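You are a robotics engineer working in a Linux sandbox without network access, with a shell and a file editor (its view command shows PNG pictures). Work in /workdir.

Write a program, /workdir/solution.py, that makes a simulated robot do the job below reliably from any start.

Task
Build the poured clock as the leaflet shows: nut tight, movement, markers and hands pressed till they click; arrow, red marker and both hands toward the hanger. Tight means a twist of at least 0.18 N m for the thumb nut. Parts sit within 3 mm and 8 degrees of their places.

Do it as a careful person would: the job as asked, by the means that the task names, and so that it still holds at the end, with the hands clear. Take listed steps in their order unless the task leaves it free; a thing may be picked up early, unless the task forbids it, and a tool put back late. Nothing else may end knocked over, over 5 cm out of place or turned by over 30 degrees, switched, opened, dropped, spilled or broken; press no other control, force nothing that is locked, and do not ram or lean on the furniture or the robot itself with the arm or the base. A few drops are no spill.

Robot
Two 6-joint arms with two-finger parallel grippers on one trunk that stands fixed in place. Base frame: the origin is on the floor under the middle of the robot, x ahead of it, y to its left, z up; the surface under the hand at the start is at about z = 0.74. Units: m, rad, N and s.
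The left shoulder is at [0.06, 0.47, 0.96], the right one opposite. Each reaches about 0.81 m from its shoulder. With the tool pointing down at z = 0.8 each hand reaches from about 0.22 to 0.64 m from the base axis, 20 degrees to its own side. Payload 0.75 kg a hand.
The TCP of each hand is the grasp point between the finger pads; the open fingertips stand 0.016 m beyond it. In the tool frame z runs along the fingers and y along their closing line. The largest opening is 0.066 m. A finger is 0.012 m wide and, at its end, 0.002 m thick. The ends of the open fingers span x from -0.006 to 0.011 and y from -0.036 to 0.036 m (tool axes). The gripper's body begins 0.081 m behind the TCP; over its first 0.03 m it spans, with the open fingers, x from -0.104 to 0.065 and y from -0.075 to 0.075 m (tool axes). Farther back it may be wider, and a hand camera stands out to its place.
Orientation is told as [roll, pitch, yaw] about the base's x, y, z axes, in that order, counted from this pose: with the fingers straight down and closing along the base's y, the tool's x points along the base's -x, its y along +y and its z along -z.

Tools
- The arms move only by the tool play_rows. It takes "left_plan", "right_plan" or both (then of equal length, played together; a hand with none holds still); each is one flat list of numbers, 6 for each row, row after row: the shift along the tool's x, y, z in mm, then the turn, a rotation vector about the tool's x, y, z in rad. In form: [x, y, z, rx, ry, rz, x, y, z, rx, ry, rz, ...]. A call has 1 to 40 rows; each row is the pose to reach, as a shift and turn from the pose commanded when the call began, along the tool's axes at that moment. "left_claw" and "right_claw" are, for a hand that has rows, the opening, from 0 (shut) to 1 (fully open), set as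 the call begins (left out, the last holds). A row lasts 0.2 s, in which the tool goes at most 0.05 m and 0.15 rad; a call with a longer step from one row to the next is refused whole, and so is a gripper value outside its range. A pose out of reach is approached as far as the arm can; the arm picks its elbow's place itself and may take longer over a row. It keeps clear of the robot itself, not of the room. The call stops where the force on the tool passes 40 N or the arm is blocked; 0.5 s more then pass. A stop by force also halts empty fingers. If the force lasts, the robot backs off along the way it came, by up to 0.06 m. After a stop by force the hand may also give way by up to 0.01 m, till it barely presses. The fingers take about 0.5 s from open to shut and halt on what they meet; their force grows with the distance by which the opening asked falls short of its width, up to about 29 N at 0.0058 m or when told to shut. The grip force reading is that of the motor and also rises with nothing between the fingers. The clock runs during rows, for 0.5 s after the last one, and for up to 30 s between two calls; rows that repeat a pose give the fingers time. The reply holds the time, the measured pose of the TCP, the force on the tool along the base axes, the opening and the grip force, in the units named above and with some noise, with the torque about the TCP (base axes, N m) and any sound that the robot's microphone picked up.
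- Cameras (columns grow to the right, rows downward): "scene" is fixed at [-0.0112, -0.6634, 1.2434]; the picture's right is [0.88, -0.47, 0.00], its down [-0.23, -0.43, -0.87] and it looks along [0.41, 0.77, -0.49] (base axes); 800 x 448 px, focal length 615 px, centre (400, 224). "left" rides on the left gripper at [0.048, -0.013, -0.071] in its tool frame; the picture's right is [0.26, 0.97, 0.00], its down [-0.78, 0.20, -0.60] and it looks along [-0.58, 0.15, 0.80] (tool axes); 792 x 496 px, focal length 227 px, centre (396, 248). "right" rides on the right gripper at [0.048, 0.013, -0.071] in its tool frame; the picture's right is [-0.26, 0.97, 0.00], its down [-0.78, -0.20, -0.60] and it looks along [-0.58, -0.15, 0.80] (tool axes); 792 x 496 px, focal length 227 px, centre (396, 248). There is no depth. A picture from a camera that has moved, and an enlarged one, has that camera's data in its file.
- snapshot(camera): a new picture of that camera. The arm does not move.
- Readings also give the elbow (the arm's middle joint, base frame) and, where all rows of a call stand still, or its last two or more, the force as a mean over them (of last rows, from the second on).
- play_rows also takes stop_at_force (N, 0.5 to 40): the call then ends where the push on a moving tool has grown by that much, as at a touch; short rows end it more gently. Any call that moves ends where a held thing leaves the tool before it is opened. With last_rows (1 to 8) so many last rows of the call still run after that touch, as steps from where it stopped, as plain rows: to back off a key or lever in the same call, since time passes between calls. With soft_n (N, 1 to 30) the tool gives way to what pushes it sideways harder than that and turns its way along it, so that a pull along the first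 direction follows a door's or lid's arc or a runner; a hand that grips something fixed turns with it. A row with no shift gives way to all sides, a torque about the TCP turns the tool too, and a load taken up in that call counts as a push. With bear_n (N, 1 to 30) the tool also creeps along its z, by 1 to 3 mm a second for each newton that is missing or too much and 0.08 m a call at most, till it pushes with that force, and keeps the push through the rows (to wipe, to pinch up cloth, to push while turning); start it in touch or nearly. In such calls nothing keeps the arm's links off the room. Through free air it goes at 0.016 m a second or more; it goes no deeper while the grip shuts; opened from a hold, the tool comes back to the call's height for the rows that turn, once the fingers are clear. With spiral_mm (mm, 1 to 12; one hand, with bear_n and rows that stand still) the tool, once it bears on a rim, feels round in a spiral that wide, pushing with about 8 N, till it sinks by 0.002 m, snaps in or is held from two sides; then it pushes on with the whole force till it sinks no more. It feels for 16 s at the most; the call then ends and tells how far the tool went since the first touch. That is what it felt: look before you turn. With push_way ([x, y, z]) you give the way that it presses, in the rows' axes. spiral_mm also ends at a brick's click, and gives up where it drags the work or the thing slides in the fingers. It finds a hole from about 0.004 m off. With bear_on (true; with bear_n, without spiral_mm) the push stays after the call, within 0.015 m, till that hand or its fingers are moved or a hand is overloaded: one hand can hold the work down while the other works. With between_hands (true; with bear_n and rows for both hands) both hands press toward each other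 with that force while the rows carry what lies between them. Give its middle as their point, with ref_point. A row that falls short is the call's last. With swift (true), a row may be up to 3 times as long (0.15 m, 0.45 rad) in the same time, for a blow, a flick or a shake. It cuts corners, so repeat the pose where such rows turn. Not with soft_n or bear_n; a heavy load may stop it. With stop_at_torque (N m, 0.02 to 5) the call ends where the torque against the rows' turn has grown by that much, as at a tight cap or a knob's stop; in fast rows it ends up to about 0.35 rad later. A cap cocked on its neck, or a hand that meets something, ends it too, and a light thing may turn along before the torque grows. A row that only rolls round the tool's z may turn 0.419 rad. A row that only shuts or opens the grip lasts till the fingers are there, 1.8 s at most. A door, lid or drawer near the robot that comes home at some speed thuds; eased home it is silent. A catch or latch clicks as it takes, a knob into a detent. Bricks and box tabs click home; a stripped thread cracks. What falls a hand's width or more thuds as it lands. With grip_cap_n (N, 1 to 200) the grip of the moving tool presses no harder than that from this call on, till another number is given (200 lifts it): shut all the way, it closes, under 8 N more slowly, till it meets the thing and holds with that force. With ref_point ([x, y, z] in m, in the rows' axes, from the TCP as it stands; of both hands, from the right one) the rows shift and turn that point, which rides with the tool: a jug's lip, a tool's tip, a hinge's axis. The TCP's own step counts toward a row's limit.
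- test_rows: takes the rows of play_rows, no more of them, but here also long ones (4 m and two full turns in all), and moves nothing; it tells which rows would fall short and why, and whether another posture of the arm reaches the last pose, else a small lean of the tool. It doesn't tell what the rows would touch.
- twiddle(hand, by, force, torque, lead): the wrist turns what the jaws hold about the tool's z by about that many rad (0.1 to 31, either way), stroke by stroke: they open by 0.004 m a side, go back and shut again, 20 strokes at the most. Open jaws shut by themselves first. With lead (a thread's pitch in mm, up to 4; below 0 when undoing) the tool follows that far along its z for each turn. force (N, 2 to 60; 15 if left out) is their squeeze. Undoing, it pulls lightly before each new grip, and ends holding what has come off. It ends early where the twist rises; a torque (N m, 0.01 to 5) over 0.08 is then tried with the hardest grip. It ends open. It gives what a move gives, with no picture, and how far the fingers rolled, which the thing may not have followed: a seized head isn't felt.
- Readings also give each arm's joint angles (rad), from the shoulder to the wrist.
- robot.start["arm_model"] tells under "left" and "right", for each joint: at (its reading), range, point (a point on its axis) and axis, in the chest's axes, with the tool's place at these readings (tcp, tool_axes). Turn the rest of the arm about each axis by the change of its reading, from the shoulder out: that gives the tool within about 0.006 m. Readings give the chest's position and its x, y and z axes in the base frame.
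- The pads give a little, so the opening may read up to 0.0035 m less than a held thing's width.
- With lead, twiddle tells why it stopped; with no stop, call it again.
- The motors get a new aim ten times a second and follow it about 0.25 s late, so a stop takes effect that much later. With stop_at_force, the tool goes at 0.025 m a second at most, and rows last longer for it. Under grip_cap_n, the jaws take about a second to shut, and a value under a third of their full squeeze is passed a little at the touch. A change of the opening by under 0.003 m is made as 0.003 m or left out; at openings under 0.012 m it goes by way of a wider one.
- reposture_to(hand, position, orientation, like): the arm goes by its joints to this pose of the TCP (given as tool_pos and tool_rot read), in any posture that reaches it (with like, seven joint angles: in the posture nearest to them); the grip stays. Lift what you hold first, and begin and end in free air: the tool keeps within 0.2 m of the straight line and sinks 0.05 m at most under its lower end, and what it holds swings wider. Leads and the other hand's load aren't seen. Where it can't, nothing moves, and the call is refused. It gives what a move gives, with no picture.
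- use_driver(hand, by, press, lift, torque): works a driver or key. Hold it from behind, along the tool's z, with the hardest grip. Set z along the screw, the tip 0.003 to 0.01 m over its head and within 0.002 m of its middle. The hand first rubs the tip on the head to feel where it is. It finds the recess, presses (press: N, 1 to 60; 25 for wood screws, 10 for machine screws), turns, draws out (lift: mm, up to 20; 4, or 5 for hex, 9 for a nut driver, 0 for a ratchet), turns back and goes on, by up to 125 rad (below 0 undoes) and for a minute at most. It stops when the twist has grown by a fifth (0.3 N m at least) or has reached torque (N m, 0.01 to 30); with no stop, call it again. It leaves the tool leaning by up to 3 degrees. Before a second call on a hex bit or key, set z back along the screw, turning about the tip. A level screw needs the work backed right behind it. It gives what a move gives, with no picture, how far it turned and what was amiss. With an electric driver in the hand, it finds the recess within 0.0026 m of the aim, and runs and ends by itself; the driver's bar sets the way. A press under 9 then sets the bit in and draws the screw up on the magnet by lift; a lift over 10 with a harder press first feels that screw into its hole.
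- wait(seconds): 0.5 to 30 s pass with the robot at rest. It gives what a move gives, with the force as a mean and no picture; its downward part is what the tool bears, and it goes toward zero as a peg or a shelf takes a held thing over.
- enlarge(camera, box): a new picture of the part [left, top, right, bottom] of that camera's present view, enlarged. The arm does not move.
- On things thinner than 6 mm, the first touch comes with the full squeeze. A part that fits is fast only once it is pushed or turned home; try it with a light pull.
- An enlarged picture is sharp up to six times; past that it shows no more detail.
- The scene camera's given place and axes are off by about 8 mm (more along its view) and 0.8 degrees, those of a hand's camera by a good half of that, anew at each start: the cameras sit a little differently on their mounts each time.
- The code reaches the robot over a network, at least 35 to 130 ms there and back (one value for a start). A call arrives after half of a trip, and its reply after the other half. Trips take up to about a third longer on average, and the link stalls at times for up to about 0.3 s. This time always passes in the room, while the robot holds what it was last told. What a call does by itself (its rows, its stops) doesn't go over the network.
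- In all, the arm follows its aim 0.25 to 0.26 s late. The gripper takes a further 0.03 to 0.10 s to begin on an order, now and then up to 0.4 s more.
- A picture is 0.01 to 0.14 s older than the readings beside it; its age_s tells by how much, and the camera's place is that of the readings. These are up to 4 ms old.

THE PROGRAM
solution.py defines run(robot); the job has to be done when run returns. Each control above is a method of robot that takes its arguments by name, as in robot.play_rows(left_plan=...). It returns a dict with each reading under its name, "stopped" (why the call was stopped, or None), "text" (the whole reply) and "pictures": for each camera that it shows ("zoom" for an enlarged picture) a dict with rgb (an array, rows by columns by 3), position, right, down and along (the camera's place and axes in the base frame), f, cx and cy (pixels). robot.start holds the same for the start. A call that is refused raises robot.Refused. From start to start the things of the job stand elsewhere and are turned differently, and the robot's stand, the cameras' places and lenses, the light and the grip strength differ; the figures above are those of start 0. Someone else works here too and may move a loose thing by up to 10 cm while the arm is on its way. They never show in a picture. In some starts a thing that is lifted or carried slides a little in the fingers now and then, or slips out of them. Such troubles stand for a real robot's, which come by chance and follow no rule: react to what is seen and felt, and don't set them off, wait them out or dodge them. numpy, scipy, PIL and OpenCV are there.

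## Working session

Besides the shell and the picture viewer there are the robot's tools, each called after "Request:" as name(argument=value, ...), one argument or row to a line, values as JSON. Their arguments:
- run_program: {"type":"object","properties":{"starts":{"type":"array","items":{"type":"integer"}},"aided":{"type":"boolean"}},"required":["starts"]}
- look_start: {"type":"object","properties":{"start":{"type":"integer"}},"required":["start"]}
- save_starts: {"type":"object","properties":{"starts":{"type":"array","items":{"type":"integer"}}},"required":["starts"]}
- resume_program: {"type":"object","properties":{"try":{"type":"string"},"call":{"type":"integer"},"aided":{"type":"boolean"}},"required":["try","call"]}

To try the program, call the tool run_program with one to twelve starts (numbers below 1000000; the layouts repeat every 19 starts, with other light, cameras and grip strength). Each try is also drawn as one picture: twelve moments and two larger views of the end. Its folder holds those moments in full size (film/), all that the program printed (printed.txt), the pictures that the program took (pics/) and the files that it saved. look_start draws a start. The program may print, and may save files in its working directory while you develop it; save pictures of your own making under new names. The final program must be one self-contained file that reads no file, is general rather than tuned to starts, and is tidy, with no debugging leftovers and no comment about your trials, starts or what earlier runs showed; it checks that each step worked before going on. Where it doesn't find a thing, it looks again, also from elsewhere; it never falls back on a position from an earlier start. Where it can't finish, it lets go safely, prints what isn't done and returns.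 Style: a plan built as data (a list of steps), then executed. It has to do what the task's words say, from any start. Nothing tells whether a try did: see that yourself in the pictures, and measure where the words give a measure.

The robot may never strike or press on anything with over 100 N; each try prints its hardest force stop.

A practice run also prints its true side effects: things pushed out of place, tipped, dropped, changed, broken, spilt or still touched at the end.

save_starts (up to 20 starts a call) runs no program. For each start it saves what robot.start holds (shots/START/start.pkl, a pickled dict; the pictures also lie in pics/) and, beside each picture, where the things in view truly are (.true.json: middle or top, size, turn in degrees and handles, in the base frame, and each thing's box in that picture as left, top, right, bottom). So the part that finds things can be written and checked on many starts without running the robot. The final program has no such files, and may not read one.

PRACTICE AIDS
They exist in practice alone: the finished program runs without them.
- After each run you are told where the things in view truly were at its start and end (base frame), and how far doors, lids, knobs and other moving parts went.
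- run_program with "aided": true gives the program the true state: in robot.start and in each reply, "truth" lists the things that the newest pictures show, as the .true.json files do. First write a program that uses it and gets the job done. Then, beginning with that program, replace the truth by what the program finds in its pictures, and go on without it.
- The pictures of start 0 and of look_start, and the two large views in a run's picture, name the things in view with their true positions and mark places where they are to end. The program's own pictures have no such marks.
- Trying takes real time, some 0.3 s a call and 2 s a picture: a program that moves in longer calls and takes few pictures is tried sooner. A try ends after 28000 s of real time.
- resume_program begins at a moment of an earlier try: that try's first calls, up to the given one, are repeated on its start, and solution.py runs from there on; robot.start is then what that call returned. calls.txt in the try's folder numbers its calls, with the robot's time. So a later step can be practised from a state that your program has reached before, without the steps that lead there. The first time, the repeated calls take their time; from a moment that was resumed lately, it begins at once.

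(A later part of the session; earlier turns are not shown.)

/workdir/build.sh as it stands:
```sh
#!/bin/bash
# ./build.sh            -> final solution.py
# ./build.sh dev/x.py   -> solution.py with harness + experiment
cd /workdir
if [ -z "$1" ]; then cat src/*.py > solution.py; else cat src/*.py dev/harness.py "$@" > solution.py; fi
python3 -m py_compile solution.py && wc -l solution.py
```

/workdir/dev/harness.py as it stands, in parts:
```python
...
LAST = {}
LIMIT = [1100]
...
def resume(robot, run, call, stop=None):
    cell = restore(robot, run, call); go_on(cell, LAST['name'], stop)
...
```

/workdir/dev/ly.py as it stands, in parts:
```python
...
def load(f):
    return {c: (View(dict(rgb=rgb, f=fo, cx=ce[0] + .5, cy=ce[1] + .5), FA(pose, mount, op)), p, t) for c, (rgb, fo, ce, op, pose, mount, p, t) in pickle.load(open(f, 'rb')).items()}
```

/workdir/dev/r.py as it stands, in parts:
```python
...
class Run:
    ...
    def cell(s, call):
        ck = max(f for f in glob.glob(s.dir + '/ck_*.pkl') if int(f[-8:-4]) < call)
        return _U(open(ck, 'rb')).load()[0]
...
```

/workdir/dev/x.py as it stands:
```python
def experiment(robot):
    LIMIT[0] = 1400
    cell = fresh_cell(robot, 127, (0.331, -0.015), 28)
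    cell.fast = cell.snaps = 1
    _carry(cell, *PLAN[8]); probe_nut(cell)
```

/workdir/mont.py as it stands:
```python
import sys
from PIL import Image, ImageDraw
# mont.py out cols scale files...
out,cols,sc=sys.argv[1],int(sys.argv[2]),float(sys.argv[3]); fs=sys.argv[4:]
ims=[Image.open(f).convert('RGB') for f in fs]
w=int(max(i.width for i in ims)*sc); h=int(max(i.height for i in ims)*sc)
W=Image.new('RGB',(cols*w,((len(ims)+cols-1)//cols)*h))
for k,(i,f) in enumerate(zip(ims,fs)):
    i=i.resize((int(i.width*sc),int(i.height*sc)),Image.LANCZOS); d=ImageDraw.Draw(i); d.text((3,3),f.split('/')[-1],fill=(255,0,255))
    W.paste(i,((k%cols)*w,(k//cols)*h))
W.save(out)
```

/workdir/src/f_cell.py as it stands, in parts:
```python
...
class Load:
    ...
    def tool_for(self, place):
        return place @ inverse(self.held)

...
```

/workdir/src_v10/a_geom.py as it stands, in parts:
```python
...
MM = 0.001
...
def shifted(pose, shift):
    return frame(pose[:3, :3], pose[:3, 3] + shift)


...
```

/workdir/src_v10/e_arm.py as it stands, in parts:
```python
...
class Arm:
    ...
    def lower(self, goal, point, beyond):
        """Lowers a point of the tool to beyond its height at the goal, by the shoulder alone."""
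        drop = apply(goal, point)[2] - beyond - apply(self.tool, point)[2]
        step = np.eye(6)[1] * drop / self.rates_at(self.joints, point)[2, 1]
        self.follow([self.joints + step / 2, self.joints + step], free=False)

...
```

```bash
cd /workdir; ./build.sh; sed -n '/STEP 21/,$p' runs/079_start165/log.txt | cut -c1-170; grep -h "PROBE\|nip " runs/079_start172/log.txt runs/079_start165/log.txt | cut -c1-400
```

```text
2371 solution.py
[576 692s] ==== STEP 21 press on the hour hand
[576 692s]    hold right pitch 0 first 26 last 51 cost 0.0
[578 694s]    located [ 451.5 -267.9  745.6] h3.3 t0.0 moved [-1.  -0.5 -4. ] | true quarter marker [0.367, -0.087] h-178 t0 z[0.772, 0.783]
[582 698s]    take [ 0.1  0.7 -0.9] mm [-0.3 -0.4  0.1] deg F[1.7, 0.3, -0.4] w15.9
[584 701s]     refit [-0.1  0.1 -0.9] mm [ 0.3  0.6 -0.4] deg q0.86 n74
[584 701s]     dial [328.8 -17.7 772. ] h28.5 t0.1 | [0.1 0.3 0.1] mm [0.1 0.1 0. ] deg n193
[586 703s]       lined    [ 0.7  1.8 20.4] tilt 1.6 h0.2 F[-2.5, -3.1, -2.5] w15.9
[587 704s]       lower 4  [-0.  -0.7 10.7] tilt 2.2 h0.2 F[-3.2, -6.6, 1.9] w15.9
[587 704s]     PECK hour hand True
[588 705s]       lined    [ 0.2  0.5 11.9] tilt 0.0 h-0.4 F[5.4, 9.9, -2.9] w15.9
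[589 706s]       lower 4  [ 0.1 -1.2  5.1] tilt 0.7 h-0.2 F[-5.0, -7.4, 1.4] w15.9
[589 706s]     PECK hour hand True
[590 707s]    !! play_rows snap None
[590 707s]       push 20  [-0.  -1.1  1. ] tilt 0.8 h-0.3 F[1.1, 2.5, -6.3] w15.9
[595 716s]     dial [328.5 -17.9 771.2] h27.5 t0.2 | [-0.3 -0.2 -0.8] mm [ 0.2  0.  -1. ] deg n337
[595 716s]    HAND hour hand amiss 1.0 clear 4.5
[595 716s] ==== STEP 22 press on the minute hand
[595 716s]    hold right pitch 0 first 26 last 50 cost 0.0
[598 721s]    located [ 455.7 -332.5  744.7] h3.3 t0.0 moved [-0.2 -0.2 -0.4] | true quarter marker [0.367, -0.087] h-178 t0 z[0.772, 0.783]
[603 726s]    take [ 1.1 -0.5  0.8] mm [ 0.4 -0.1  0.1] deg F[2.4, 1.8, -0.2] w12.6
[605 729s]     refit [-2.1 -0.1  0.3] mm [-0.   0.9  2.9] deg q0.87 n53
[605 729s]     dial [328.6 -18.1 772. ] h28.6 t0.0 | [ 0.1 -0.2  0.8] mm [-0.1 -0.1  1.1] deg n191
[606 730s]       lined    [0.3 0.5 9.5] tilt 1.5 h-0.2 F[-1.9, -4.1, -1.8] w12.6
[607 731s]       lower 4  [0.1 0.5 5.4] tilt 1.7 h-0.1 F[-0.8, -0.9, 2.6] w12.6
[608 732s]       push 8   [ 0.4 -0.6 -0.5] tilt 1.9 h-0.2 F[3.3, 3.6, 6.6] w12.6
[608 732s]     PECK minute hand True
[609 734s]    !! play_rows snap None
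[609 734s]       push 20  [ 0.6 -0.3 -1.7] tilt 1.9 h-0.3 F[0.2, 0.9, -3.0] w12.6
[614 742s]     dial [328.5 -18.5 771. ] h27.5 t0.1 | [-0.1 -0.4 -1. ] mm [ 0.1 -0.  -1.1] deg n322
[614 742s]    HAND minute hand amiss 1.0 clear 5.8
[614 742s] >>>> The clock is built.
[615 745s] >>>> end; sim 745 real 1058 s
[213 293s]    nip False friction 0.08 6.0/25.0/0.17 4.7/25.0/0.22
[224 301s]    nip False friction 0.08 8.9/24.6/0.10 6.8/24.2/-0.07 5.8/23.0/0.06 5.3/23.0/0.23
[235 310s]    nip True friction 0.08 6.8/23.0/0.29 6.6/23.0/0.30 6.3/23.4/0.38 5.9/23.4/0.46
[274 336s] PROBE before (312.0, 0.781) | 10.1/23.4/0.42>312 9.2/23.8/0.45>312 8.3/23.8/0.46>311 | 8.2/23.0/0.42>311 7.9/23.4/0.49>311 7.4/23.8/0.48>310
[213 299s]    nip False friction 0.11 6.7/24.8/0.29 5.2/24.8/0.17
[226 310s]    nip False friction 0.11 9.3/24.1/0.04 8.0/23.7/0.10 6.8/23.3/0.17 5.7/23.3/0.29 5.1/23.3/0.45
[237 318s]    nip True friction 0.11 6.6/24.1/0.45
```

```bash
cd /workdir && ls runs/079_start165/ck_05*; cat > dev/q2.py <<'E'
_press0 = press
def press(cell, arm, point, *forces):
    if cell.load and cell.setbacks == 0 and cell.load.name == 'hour hand': forces = (2,)
    if cell.load and cell.setbacks == 0 and cell.load.name == 'minute hand' and LAST.get('n', 0) == 2: forces = (2,)
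    _press0(cell, arm, point, *forces)
_feel1 = feel_in
def feel_in(load, seat, mouth, aside):
    if load.name == 'minute hand':
        LAST['n'] = LAST.get('n', 0) + 1
        if LAST['n'] == 1:
            _feel1(load, seat, mouth, np.array([-3, -1.5, 0]) * MM)
            load.arm.lower(load.tool_for(shifted(seat, np.array([-3, -1.5, 6]) * MM)), load.point, 3 * MM)
            return True
    return _feel1(load, seat, mouth, aside)
def experiment(robot):
    LIMIT[0] = 960
    resume(robot, '079_start165', 576)
E
./build.sh dev/q2.py
```

```text
runs/079_start165/ck_0508.pkl
runs/079_start165/ck_0534.pkl
runs/079_start165/ck_0576.pkl
runs/079_start165/ck_0595.pkl
2669 solution.py
```

Request:
resume_program(
  try="079_start165",
  call=576,
  aided=true,
)

```text
start 165: the program ran to its end; ended at 817 s after 103 calls; force stops 0; side effects: none; picture: runs/080_start165/film.png
truly, at the start (base frame, m): clock case middle [0.377, -0.021, 0.753], turned -107.0 degrees; poured dial middle [0.467, 0.319, 0.792], turned -84.0 degrees; rubber washer middle [0.436, -0.195, 0.754], turned 92.0 degrees; clock movement middle [0.309, 0.304, 0.771], turned -84.0 degrees; thumb nut middle [0.567, -0.21, 0.744], turned 38.0 degrees; twelve marker middle [0.286, -0.303, 0.75], turned 92.0 degrees; hour marker middle [0.338, -0.353, 0.75], turned 92.0 degrees; hour marker middle [0.281, -0.199, 0.75], turned 92.0 degrees; quarter marker middle [0.333, -0.249, 0.75], turned 92.0 degrees; hour marker middle [0.386, -0.298, 0.75], turned 92.0 degrees; hour marker middle [0.288, -0.355, 0.75], turned 92.0 degrees; quarter marker middle [0.381, -0.195, 0.75], turned 92.0 degrees; hour marker middle [0.283, -0.251, 0.75], turned 92.0 degrees; hour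 marker middle [0.336, -0.301, 0.75], turned 92.0 degrees; quarter marker middle [0.388, -0.35, 0.75], turned 92.0 degrees; hour marker middle [0.331, -0.197, 0.75], turned 92.0 degrees
truly, at the end (base frame, m): clock case middle [0.353, -0.005, 0.753], turned -62.0 degrees; poured dial middle [0.332, -0.016, 0.769], turned -62.0 degrees; rubber washer middle [0.332, -0.016, 0.774], turned 91.0 degrees; clock movement middle [0.328, -0.019, 0.775], turned -62.0 degrees; thumb nut middle [0.332, -0.016, 0.78], turned 43.0 degrees; twelve marker middle [0.401, 0.02, 0.778], turned 41.0 degrees; hour marker middle [0.398, -0.058, 0.778], turned 91.0 degrees; hour marker middle [0.266, 0.026, 0.778], turned 93.0 degrees; quarter marker middle [0.263, -0.052, 0.778], turned 119.0 degrees; hour marker middle [0.29, -0.082, 0.778], turned 90.0 degrees; hour marker middle [0.329, -0.094, 0.778], turned 92.0 degrees; quarter marker middle [0.296, 0.053, 0.778], turned 94.0 degrees; hour marker middle [0.254, -0.012, 0.778], turned 93.0 degrees; hour marker middle [0.41, -0.019, 0.778], turned 46.0 degrees; quarter marker middle [0.368, -0.085, 0.778], turned 92.0 degrees; hour marker middle [0.335, 0.062, 0.778], turned 52.0 degrees
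[604] press on the hour hand: the hour hand does not find its seat
[679] end; sim 817 real 159 s
```

```bash
cd /workdir; ./build.sh; cat runs/080_start165/log.txt | grep -v " dial \[" | cut -c1-150
```

```text
2371 solution.py
[576 0s] ==== STEP 21 press on the hour hand
[576 0s]    hold right pitch 0 first 26 last 51 cost 0.0
[578 694s]    located [ 451.5 -267.9  745.7] h3.2 t0.0 moved [-1.1 -0.6 -3.9] | true quarter marker [0.367, -0.087] h-178 t0 z[0.772, 0.783]
[582 698s]    take [-1.8 -0.3 -0.7] mm [-0.7  0.3  0.2] deg F[-1.9, -1.5, 0.3] w15.9
[584 701s]     refit [ 0.4  0.1 -0.8] mm [0.5 0.7 0.7] deg q0.91 n78
[587 704s]       lined    [ 0.4  0.6 19.1] tilt 0.8 h-0.1 F[-0.7, -1.6, -1.1] w15.9
[588 705s]       lower 4  [-0.9 -2.  10.7] tilt 1.3 h0.1 F[-3.1, -7.8, 1.0] w15.9
[588 705s]     PECK hour hand True
[589 705s]       lined    [ 0.3  0.9 12.5] tilt 0.8 h-0.1 F[2.4, 4.6, -3.7] w15.9
[590 706s]       lower 4  [-0.1 -0.9  6.4] tilt 1.1 h-0.0 F[-2.6, -5.5, 2.7] w15.9
[591 707s]       push 8   [-0.4 -1.   2.2] tilt 1.1 h-0.0 F[-2.9, -4.7, 3.9] w15.9
[591 707s]     PECK hour hand True
[592 709s]       push 2   [-0.4 -1.   2.3] tilt 1.1 h-0.0 F[2.5, 5.5, -1.9] w15.9
[593 710s]       lower -6 [ 2.9  4.2 23.1] tilt 1.4 h0.0 F[1.9, 2.4, -3.3] w15.9
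[594 710s]     refit [-0.1 -0.   0.2] mm [-0.1 -0.2  0. ] deg q0.88 n76
[595 711s]       lined    [ 0.7  1.4 18.9] tilt 1.1 h-0.1 F[-0.9, -3.1, 1.1] w15.9
[596 712s]       lower 4  [-0.8 -1.5  9.8] tilt 0.9 h-0.2 F[-4.8, -8.3, 0.8] w15.9
[596 712s]     PECK hour hand True
[600 715s]       lined    [ 0.4  0.9 13.2] tilt 1.0 h-0.2 F[-1.3, -1.2, 0.3] w15.9
[601 716s]       lower 4  [0.6 0.8 9.7] tilt 0.9 h-0.3 F[-1.4, -2.4, 6.8] w15.9
[602 717s]       push 8   [-0.2 -1.4  2.5] tilt 0.9 h-0.2 F[0.6, 0.6, 3.7] w15.9
[602 717s]     PECK hour hand True
[603 719s]       push 2   [ 0.3 -1.   2.3] tilt 0.9 h-0.1 F[-0.4, -0.7, -1.2] w15.9
[604 720s]       lower -6 [ 3.6  4.7 24. ] tilt 1.9 h-0.1 F[0.7, 1.0, -3.6] w15.9
[604 720s] >>>> press on the hour hand: the hour hand does not find its seat
[608 726s]    put down [ 451.5 -267.9  745.7] h3.2 t0.0
[610 728s]    recovered
[615 736s]    spot hour hand None q0.21 
[618 741s]    survey [ 0.4515 -0.2679  0.744 ] ho(449,-268,749) mi(455,-332,744)
[618 741s]    hold right pitch 0 first -19 last 5 cost 0.3
[620 745s]    located [ 449.6 -268.3  745.8] h3.1 t0.0 moved [ 0.3  0.1 -3.8] | true quarter marker [0.369, -0.083] h-178 t0 z[0.772, 0.783]
[624 749s]    take [0.4 0.1 0.1] mm [ 0.1  0.1 -0. ] deg F[-0.9, -1.4, 0.5] w15.9
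[626 752s]     refit [-0.6  0.  -1.1] mm [-0.1  1.4 -1.2] deg q0.90 n70
[628 754s]       lined    [ 1.   1.4 20.1] tilt 0.4 h0.0 F[2.3, 3.2, -2.1] w15.9
[629 755s]       lower 4  [-0.6 -0.7 11.2] tilt 0.6 h-0.1 F[-1.9, -2.9, 2.1] w15.9
[629 755s]     PECK hour hand True
[630 756s]       lined    [ 0.1  0.7 11. ] tilt 0.4 h-0.0 F[-0.2, -0.5, -0.8] w15.9
[631 756s]       lower 4  [-0.2 -0.1  8.2] tilt 0.6 h-0.2 F[-2.3, -3.7, 4.0] w15.9
[632 757s]       push 8   [-0.3 -1.   2.8] tilt 0.9 h-0.0 F[-1.1, -0.1, 3.5] w15.9
[632 757s]     PECK hour hand True
[633 759s]    !! play_rows snap None
[633 759s]       push 20  [-0.2 -0.6  0.6] tilt 0.9 h-0.1 F[1.8, 4.9, -3.9] w15.9
[638 767s]    HAND hour hand amiss 0.0 clear 4.5
[638 767s] ==== STEP 22 press on the minute hand
[638 767s]    hold right pitch 0 first 26 last 50 cost 0.0
[642 774s]    located [ 455.8 -332.5  744.3] h3.3 t0.0 moved [ 0.2 -0.2 -0.4] | true quarter marker [0.369, -0.084] h-178 t0 z[0.772, 0.783]
[647 778s]    take [1.6 0.6 1.7] mm [ 0.4 -0.5 -0.1] deg F[-1.5, 0.2, -0.1] w12.6
[649 782s]     refit [-1.5 -0.2  0.3] mm [0.1 0.3 2.1] deg q0.80 n52
[654 786s]       lined    [-2.2 -0.3 10.1] tilt 1.2 h0.2 F[-0.9, -2.2, -1.6] w12.6
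[655 787s]       lower 4  [-2.4 -0.8  3.9] tilt 1.5 h0.0 F[-3.0, -4.3, 2.3] w12.6
[656 788s]       push 8   [-2.4 -1.   3.9] tilt 1.5 h0.0 F[0.2, 2.2, 11.4] w12.6
[656 788s]     PECK minute hand True
[657 789s]       lower 3  [-2.5 -1.   3.9] tilt 1.6 h0.0 F[-5.5, -8.5, 2.6] w12.6
[658 790s]       push 20  [-2.4 -0.8  4.1] tilt 1.8 h-0.1 F[-1.5, -4.5, -1.9] w12.6
[659 792s]       push 28  [-1.8  0.   3.4] tilt 1.5 h0.0 F[4.7, 9.7, -0.8] w12.6
[660 793s]       lower -6 [ 0.3  4.3 16.6] tilt 0.1 h0.0 F[4.8, 8.1, -3.3] w12.6
[661 793s]     refit [-0.1  0.1 -0.1] mm [-0.5 -0.5 -0.1] deg q0.85 n55
[664 796s]       lined    [0.7 1.  9.6] tilt 0.3 h-0.2 F[0.2, 0.2, -0.4] w12.6
[665 797s]       lower 4  [-0.4  0.3  4.9] tilt 0.7 h-0.1 F[-1.2, -1.7, 2.3] w12.6
[666 798s]       push 8   [-0.3 -0.1  3.9] tilt 0.8 h-0.1 F[2.1, 4.1, 11.8] w12.6
[666 798s]     PECK minute hand True
[667 800s]       push 2   [-0.5  0.2  3.9] tilt 0.7 h-0.1 F[5.6, 9.1, -0.8] w12.6
[668 800s]       lower -6 [ 0.9  3.8 16.1] tilt 0.8 h-0.1 F[3.8, 5.6, -3.4] w12.6
[669 800s]     refit [ 0.3 -0.  -0.3] mm [ 0.2  0.8 -0.3] deg q0.76 n50
[670 802s]       lined    [0.7 1.2 9.9] tilt 0.6 h0.1 F[0.3, 0.8, 2.3] w12.6
[671 803s]       lower 4  [ 0.1 -0.   3.1] tilt 1.1 h-0.1 F[1.9, 0.7, 3.1] w12.6
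[671 803s]     PECK minute hand True
[672 804s]    !! play_rows snap None
[672 804s]       push 20  [-0.1 -1.  -2. ] tilt 1.5 h-0.2 F[7.6, 12.6, -5.2] w12.6
[677 813s]    HAND minute hand amiss 1.0 clear 5.8
[679 817s] >>>> end; sim 817 real 159 s
```

```bash
cd /workdir && python3 dev/unused.py; ./build.sh && cp solution.py solution_clean_v11.py && rm -rf src_v11 && cp -r src src_v11 && grep -n -i "harness\|experiment\|LIMIT\[\|truth\|open(\|pickle\|trial" solution.py; head -30 solution.py; md5sum solution.py
```

```text
unused arg is_brass lighter
unused arg is_red lighter
always given best_heading cap
always given play opening
longest line 140 0
2371 solution.py
"""Builds the poured clock with two soft arms, guided by the cameras on the hands."""
import itertools

import cv2
import numpy as np
from scipy.spatial.transform import Rotation

MM = 0.001
DEG = np.pi / 180
UP = np.array([0.0, 0.0, 1.0])
TOOL_DOWN = np.diag([-1.0, 1.0, -1.0])


class Trouble(Exception):
    """Something did not go as it should; the step may be tried again."""


# ---------------------------------------------------------------- geometry

def turn(vector):
    return cv2.Rodrigues(np.asarray(vector, float))[0]


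def turn_z(angle):
    return turn([0.0, 0.0, angle])


def turn_of(matrix):
    return Rotation.from_matrix(matrix).as_rotvec()

9a5ad3e7dee249919b42f06594493924  solution.py
```

Request:
run_program(
  starts=[173,174,175,176,177,178],
)

```text
start 173: the program ran to its end; ended at 793 s after 613 calls; force stops 0; side effects: none; picture: runs/081_start173/film.png
truly, at the start (base frame, m): clock case middle [0.499, 0.133, 0.753], turned -158.0 degrees; poured dial middle [0.479, 0.463, 0.792], turned -93.0 degrees; rubber washer middle [0.502, -0.084, 0.754], turned 90.0 degrees; clock movement middle [0.321, 0.473, 0.771], turned -93.0 degrees; thumb nut middle [0.59, -0.119, 0.748], turned 136.0 degrees; twelve marker middle [0.347, -0.186, 0.75], turned 90.0 degrees; hour marker middle [0.398, -0.238, 0.75], turned 90.0 degrees; hour marker middle [0.347, -0.082, 0.75], turned 90.0 degrees; quarter marker middle [0.397, -0.134, 0.75], turned 90.0 degrees; hour marker middle [0.447, -0.185, 0.75], turned 90.0 degrees; hour marker middle [0.348, -0.238, 0.75], turned 90.0 degrees; quarter marker middle [0.447, -0.081, 0.75], turned 90.0 degrees; hour marker middle [0.347, -0.134, 0.75], turned 90.0 degrees; hour marker middle [0.397, -0.186, 0.75], turned 90.0 degrees; quarter marker middle [0.448, -0.237, 0.75], turned 90.0 degrees; hour marker middle [0.397, -0.082, 0.75], turned 90.0 degrees
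truly, at the end (base frame, m): clock case middle [0.367, 0.063, 0.753], turned -70.0 degrees; poured dial middle [0.345, 0.054, 0.77], turned -70.0 degrees; rubber washer middle [0.345, 0.055, 0.774], turned 83.0 degrees; clock movement middle [0.34, 0.053, 0.775], turned -70.0 degrees; thumb nut middle [0.345, 0.055, 0.78], turned -156.0 degrees; twelve marker middle [0.418, 0.081, 0.778], turned 50.0 degrees; hour marker middle [0.332, -0.022, 0.778], turned 93.0 degrees; hour marker middle [0.358, 0.131, 0.778], turned 144.0 degrees; quarter marker middle [0.272, 0.027, 0.778], turned 112.0 degrees; hour marker middle [0.295, -0.006, 0.778], turned 69.0 degrees; hour marker middle [0.405, 0.005, 0.778], turned 152.0 degrees; quarter marker middle [0.318, 0.128, 0.778], turned 81.0 degrees; hour marker middle [0.395, 0.114, 0.778], turned 132.0 degrees; hour marker middle [0.422, 0.041, 0.778], turned 61.0 degrees; quarter marker middle [0.372, -0.019, 0.778], turned 88.0 degrees; hour marker middle [0.285, 0.104, 0.778], turned 91.0 degrees
set the case ready: stopped in row 6 (left hand): the held thing left the tool; the commanded pose is now the measured one
slip on the thumb nut: the thumb nut is no longer where it was
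The clock is built.

start 174: the program ran to its end; ended at 822 s after 619 calls; force stops 0; side effects: none; picture: runs/081_start174/film.png
truly, at the start (base frame, m): clock case middle [0.371, 0.112, 0.753], turned 135.0 degrees; poured dial middle [0.472, 0.413, 0.792], turned -94.0 degrees; rubber washer middle [0.44, -0.096, 0.754], turned 92.0 degrees; clock movement middle [0.314, 0.423, 0.771], turned -94.0 degrees; thumb nut middle [0.615, -0.159, 0.744], turned -64.0 degrees; twelve marker middle [0.288, -0.202, 0.75], turned 92.0 degrees; hour marker middle [0.339, -0.252, 0.75], turned 92.0 degrees; hour marker middle [0.285, -0.098, 0.75], turned 92.0 degrees; quarter marker middle [0.336, -0.148, 0.75], turned 92.0 degrees; hour marker middle [0.388, -0.199, 0.75], turned 92.0 degrees; hour marker middle [0.289, -0.254, 0.75], turned 92.0 degrees; quarter marker middle [0.385, -0.095, 0.75], turned 92.0 degrees; hour marker middle [0.286, -0.15, 0.75], turned 92.0 degrees; hour marker middle [0.338, -0.2, 0.75], turned 92.0 degrees; quarter marker middle [0.389, -0.251, 0.75], turned 92.0 degrees; hour marker middle [0.335, -0.096, 0.75], turned 92.0 degrees
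truly, at the end (base frame, m): clock case middle [0.347, 0.059, 0.753], turned -67.0 degrees; poured dial middle [0.326, 0.049, 0.769], turned -66.0 degrees; rubber washer middle [0.326, 0.05, 0.774], turned 87.0 degrees; clock movement middle [0.321, 0.047, 0.775], turned -67.0 degrees; thumb nut middle [0.326, 0.049, 0.78], turned -49.0 degrees; twelve marker middle [0.398, 0.08, 0.778], turned 52.0 degrees; hour marker middle [0.389, 0.003, 0.778], turned 54.0 degrees; hour marker middle [0.263, 0.095, 0.778], turned 81.0 degrees; quarter marker middle [0.255, 0.017, 0.778], turned 124.0 degrees; hour marker middle [0.28, -0.014, 0.778], turned 81.0 degrees; hour marker middle [0.318, -0.029, 0.778], turned 93.0 degrees; quarter marker middle [0.295, 0.12, 0.778], turned 74.0 degrees; hour marker middle [0.372, 0.112, 0.778], turned 153.0 degrees; hour marker middle [0.404, 0.041, 0.778], turned 50.0 degrees; quarter marker middle [0.358, -0.022, 0.778], turned 92.0 degrees; hour marker middle [0.335, 0.126, 0.778], turned 154.0 degrees
press the movement into the case: stopped in row 6 (left hand): the held thing left the tool; the commanded pose is now the measured one
The clock is built.

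start 175: the program ran to its end; ended at 883 s after 666 calls; force stops 0; side effects: none; picture: runs/081_start175/film.png
truly, at the start (base frame, m): clock case middle [0.438, 0.118, 0.753], turned -166.0 degrees; poured dial middle [0.455, 0.415, 0.792], turned -98.0 degrees; rubber washer middle [0.437, -0.069, 0.754], turned 93.0 degrees; clock movement middle [0.298, 0.437, 0.771], turned -98.0 degrees; thumb nut middle [0.577, -0.1, 0.744], turned 131.0 degrees; twelve marker middle [0.287, -0.177, 0.75], turned 93.0 degrees; hour marker middle [0.34, -0.227, 0.75], turned 93.0 degrees; hour marker middle [0.282, -0.073, 0.75], turned 93.0 degrees; quarter marker middle [0.335, -0.123, 0.75], turned 93.0 degrees; hour marker middle [0.387, -0.172, 0.75], turned 93.0 degrees; hour marker middle [0.29, -0.229, 0.75], turned 93.0 degrees; quarter marker middle [0.382, -0.068, 0.75], turned 93.0 degrees; hour marker middle [0.285, -0.125, 0.75], turned 93.0 degrees; hour marker middle [0.337, -0.175, 0.75], turned 93.0 degrees; quarter marker middle [0.39, -0.224, 0.75], turned 93.0 degrees; hour marker middle [0.332, -0.071, 0.75], turned 93.0 degrees
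truly, at the end (base frame, m): clock case middle [0.363, 0.081, 0.753], turned -68.0 degrees; poured dial middle [0.341, 0.071, 0.769], turned -67.0 degrees; rubber washer middle [0.34, 0.072, 0.774], turned 104.0 degrees; clock movement middle [0.336, 0.07, 0.775], turned -68.0 degrees; thumb nut middle [0.341, 0.072, 0.78], turned 136.0 degrees; twelve marker middle [0.413, 0.102, 0.778], turned 51.0 degrees; hour marker middle [0.404, 0.025, 0.778], turned 32.0 degrees; hour marker middle [0.278, 0.118, 0.778], turned 49.0 degrees; quarter marker middle [0.269, 0.041, 0.778], turned 112.0 degrees; hour marker middle [0.294, 0.009, 0.778], turned 73.0 degrees; hour marker middle [0.332, -0.006, 0.778], turned 93.0 degrees; quarter marker middle [0.31, 0.143, 0.778], turned 173.0 degrees; hour marker middle [0.263, 0.081, 0.778], turned 143.0 degrees; hour marker middle [0.418, 0.062, 0.778], turned 53.0 degrees; quarter marker middle [0.372, 0.0, 0.778], turned 89.0 degrees; hour marker middle [0.35, 0.149, 0.778], turned 150.0 degrees
lay the dial on the case: stopped in row 4 (left hand): the held thing left the tool; the commanded pose is now the measured one
press on the white marker at 11: the white marker is not in its place
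The clock is built.

start 176: the program ran to its end; ended at 784 s after 572 calls; force stops 0; side effects: none; picture: runs/081_start176/film.png
truly, at the start (base frame, m): clock case middle [0.384, 0.145, 0.753], turned -54.0 degrees; poured dial middle [0.44, 0.418, 0.792], turned -94.0 degrees; rubber washer middle [0.447, -0.09, 0.754], turned 90.0 degrees; clock movement middle [0.282, 0.427, 0.771], turned -94.0 degrees; thumb nut middle [0.636, -0.156, 0.744], turned -94.0 degrees; twelve marker middle [0.292, -0.191, 0.75], turned 90.0 degrees; hour marker middle [0.342, -0.243, 0.75], turned 90.0 degrees; hour marker middle [0.292, -0.087, 0.75], turned 90.0 degrees; quarter marker middle [0.342, -0.139, 0.75], turned 90.0 degrees; hour marker middle [0.392, -0.191, 0.75], turned 90.0 degrees; hour marker middle [0.292, -0.243, 0.75], turned 90.0 degrees; quarter marker middle [0.392, -0.087, 0.75], turned 90.0 degrees; hour marker middle [0.292, -0.139, 0.75], turned 90.0 degrees; hour marker middle [0.342, -0.191, 0.75], turned 90.0 degrees; quarter marker middle [0.392, -0.243, 0.75], turned 90.0 degrees; hour marker middle [0.342, -0.087, 0.75], turned 90.0 degrees
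truly, at the end (base frame, m): clock case middle [0.339, 0.07, 0.753], turned -67.0 degrees; poured dial middle [0.318, 0.061, 0.769], turned -66.0 degrees; rubber washer middle [0.318, 0.062, 0.774], turned 85.0 degrees; clock movement middle [0.313, 0.059, 0.775], turned -67.0 degrees; thumb nut middle [0.318, 0.061, 0.78], turned -44.0 degrees; twelve marker middle [0.39, 0.093, 0.778], turned 54.0 degrees; hour marker middle [0.381, 0.015, 0.778], turned 152.0 degrees; hour marker middle [0.255, 0.107, 0.778], turned 82.0 degrees; quarter marker middle [0.247, 0.029, 0.778], turned 124.0 degrees; hour marker middle [0.272, -0.002, 0.778], turned 68.0 degrees; hour marker middle [0.31, -0.016, 0.778], turned 94.0 degrees; quarter marker middle [0.287, 0.132, 0.778], turned 73.0 degrees; hour marker middle [0.364, 0.124, 0.778], turned 150.0 degrees; hour marker middle [0.396, 0.053, 0.778], turned 55.0 degrees; quarter marker middle [0.35, -0.01, 0.778], turned 90.0 degrees; hour marker middle [0.326, 0.139, 0.778], turned 154.0 degrees
The clock is built.

start 177: the program ran to its end; ended at 788 s after 629 calls; force stops 0; side effects: none; picture: runs/081_start177/film.png
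truly, at the start (base frame, m): clock case middle [0.435, 0.031, 0.753], turned 53.0 degrees; poured dial middle [0.481, 0.302, 0.792], turned -86.0 degrees; rubber washer middle [0.488, -0.214, 0.754], turned 92.0 degrees; clock movement middle [0.323, 0.292, 0.771], turned -86.0 degrees; thumb nut middle [0.726, -0.256, 0.744], turned -140.0 degrees; twelve marker middle [0.337, -0.321, 0.75], turned 92.0 degrees; hour marker middle [0.389, -0.371, 0.75], turned 92.0 degrees; hour marker middle [0.333, -0.217, 0.75], turned 92.0 degrees; quarter marker middle [0.385, -0.267, 0.75], turned 92.0 degrees; hour marker middle [0.437, -0.317, 0.75], turned 92.0 degrees; hour marker middle [0.339, -0.373, 0.75], turned 92.0 degrees; quarter marker middle [0.433, -0.213, 0.75], turned 92.0 degrees; hour marker middle [0.335, -0.269, 0.75], turned 92.0 degrees; hour marker middle [0.387, -0.319, 0.75], turned 92.0 degrees; quarter marker middle [0.439, -0.369, 0.75], turned 92.0 degrees; hour marker middle [0.383, -0.215, 0.75], turned 92.0 degrees
truly, at the end (base frame, m): clock case middle [0.354, 0.002, 0.753], turned -67.0 degrees; poured dial middle [0.333, -0.008, 0.77], turned -66.0 degrees; rubber washer middle [0.333, -0.008, 0.774], turned 87.0 degrees; clock movement middle [0.328, -0.009, 0.775], turned -66.0 degrees; thumb nut middle [0.333, -0.007, 0.78], turned -157.0 degrees; twelve marker middle [0.404, 0.024, 0.778], turned 49.0 degrees; hour marker middle [0.324, -0.085, 0.778], turned 94.0 degrees; hour marker middle [0.341, 0.07, 0.778], turned 50.0 degrees; quarter marker middle [0.261, -0.039, 0.778], turned 131.0 degrees; hour marker middle [0.287, -0.071, 0.778], turned 93.0 degrees; hour marker middle [0.396, -0.054, 0.778], turned 91.0 degrees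; quarter marker middle [0.301, 0.064, 0.778], turned 100.0 degrees; hour marker middle [0.379, 0.055, 0.778], turned 52.0 degrees; hour marker middle [0.41, -0.016, 0.778], turned 91.0 degrees; quarter marker middle [0.364, -0.079, 0.778], turned 91.0 degrees; hour marker middle [0.27, 0.038, 0.778], turned 92.0 degrees
set the case ready: the case is no longer where it was
lay the dial on the case: stopped in row 3 (left hand): the held thing left the tool; the commanded pose is now the measured one
The clock is built.

start 178: the program ran to its end; ended at 729 s after 553 calls; force stops 0; side effects: none; picture: runs/081_start178/film.png
truly, at the start (base frame, m): clock case middle [0.4, 0.126, 0.753], turned -55.0 degrees; poured dial middle [0.457, 0.434, 0.792], turned -77.0 degrees; rubber washer middle [0.447, -0.09, 0.754], turned 90.0 degrees; clock movement middle [0.303, 0.397, 0.771], turned -77.0 degrees; thumb nut middle [0.572, -0.064, 0.744], turned -118.0 degrees; twelve marker middle [0.292, -0.191, 0.75], turned 90.0 degrees; hour marker middle [0.342, -0.243, 0.75], turned 90.0 degrees; hour marker middle [0.292, -0.087, 0.75], turned 90.0 degrees; quarter marker middle [0.342, -0.139, 0.75], turned 90.0 degrees; hour marker middle [0.392, -0.191, 0.75], turned 90.0 degrees; hour marker middle [0.292, -0.243, 0.75], turned 90.0 degrees; quarter marker middle [0.392, -0.087, 0.75], turned 90.0 degrees; hour marker middle [0.292, -0.139, 0.75], turned 90.0 degrees; hour marker middle [0.342, -0.191, 0.75], turned 90.0 degrees; quarter marker middle [0.392, -0.243, 0.75], turned 90.0 degrees; hour marker middle [0.342, -0.087, 0.75], turned 90.0 degrees
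truly, at the end (base frame, m): clock case middle [0.333, 0.079, 0.753], turned -61.0 degrees; poured dial middle [0.312, 0.068, 0.769], turned -61.0 degrees; rubber washer middle [0.313, 0.067, 0.774], turned 87.0 degrees; clock movement middle [0.308, 0.065, 0.775], turned -61.0 degrees; thumb nut middle [0.312, 0.067, 0.78], turned -145.0 degrees; twelve marker middle [0.38, 0.105, 0.778], turned 61.0 degrees; hour marker middle [0.31, -0.01, 0.778], turned 90.0 degrees; hour marker middle [0.313, 0.146, 0.778], turned 140.0 degrees; quarter marker middle [0.244, 0.03, 0.778], turned 109.0 degrees; hour marker middle [0.272, 0.001, 0.778], turned 75.0 degrees; hour marker middle [0.379, 0.027, 0.778], turned 29.0 degrees; quarter marker middle [0.274, 0.136, 0.778], turned 69.0 degrees; hour marker middle [0.352, 0.134, 0.778], turned 150.0 degrees; hour marker middle [0.39, 0.066, 0.778], turned 52.0 degrees; quarter marker middle [0.35, -0.001, 0.778], turned 91.0 degrees; hour marker middle [0.234, 0.069, 0.778], turned 132.0 degrees
The clock is built.
```

```bash
cd /workdir; md5sum solution.py; python3 mont.py pics/m81.png 3 0.6 $(for d in runs/081_start*; do ls $d/pics/*.png | sort -V | tail -1; done)
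```

```text
9a5ad3e7dee249919b42f06594493924  solution.py
```

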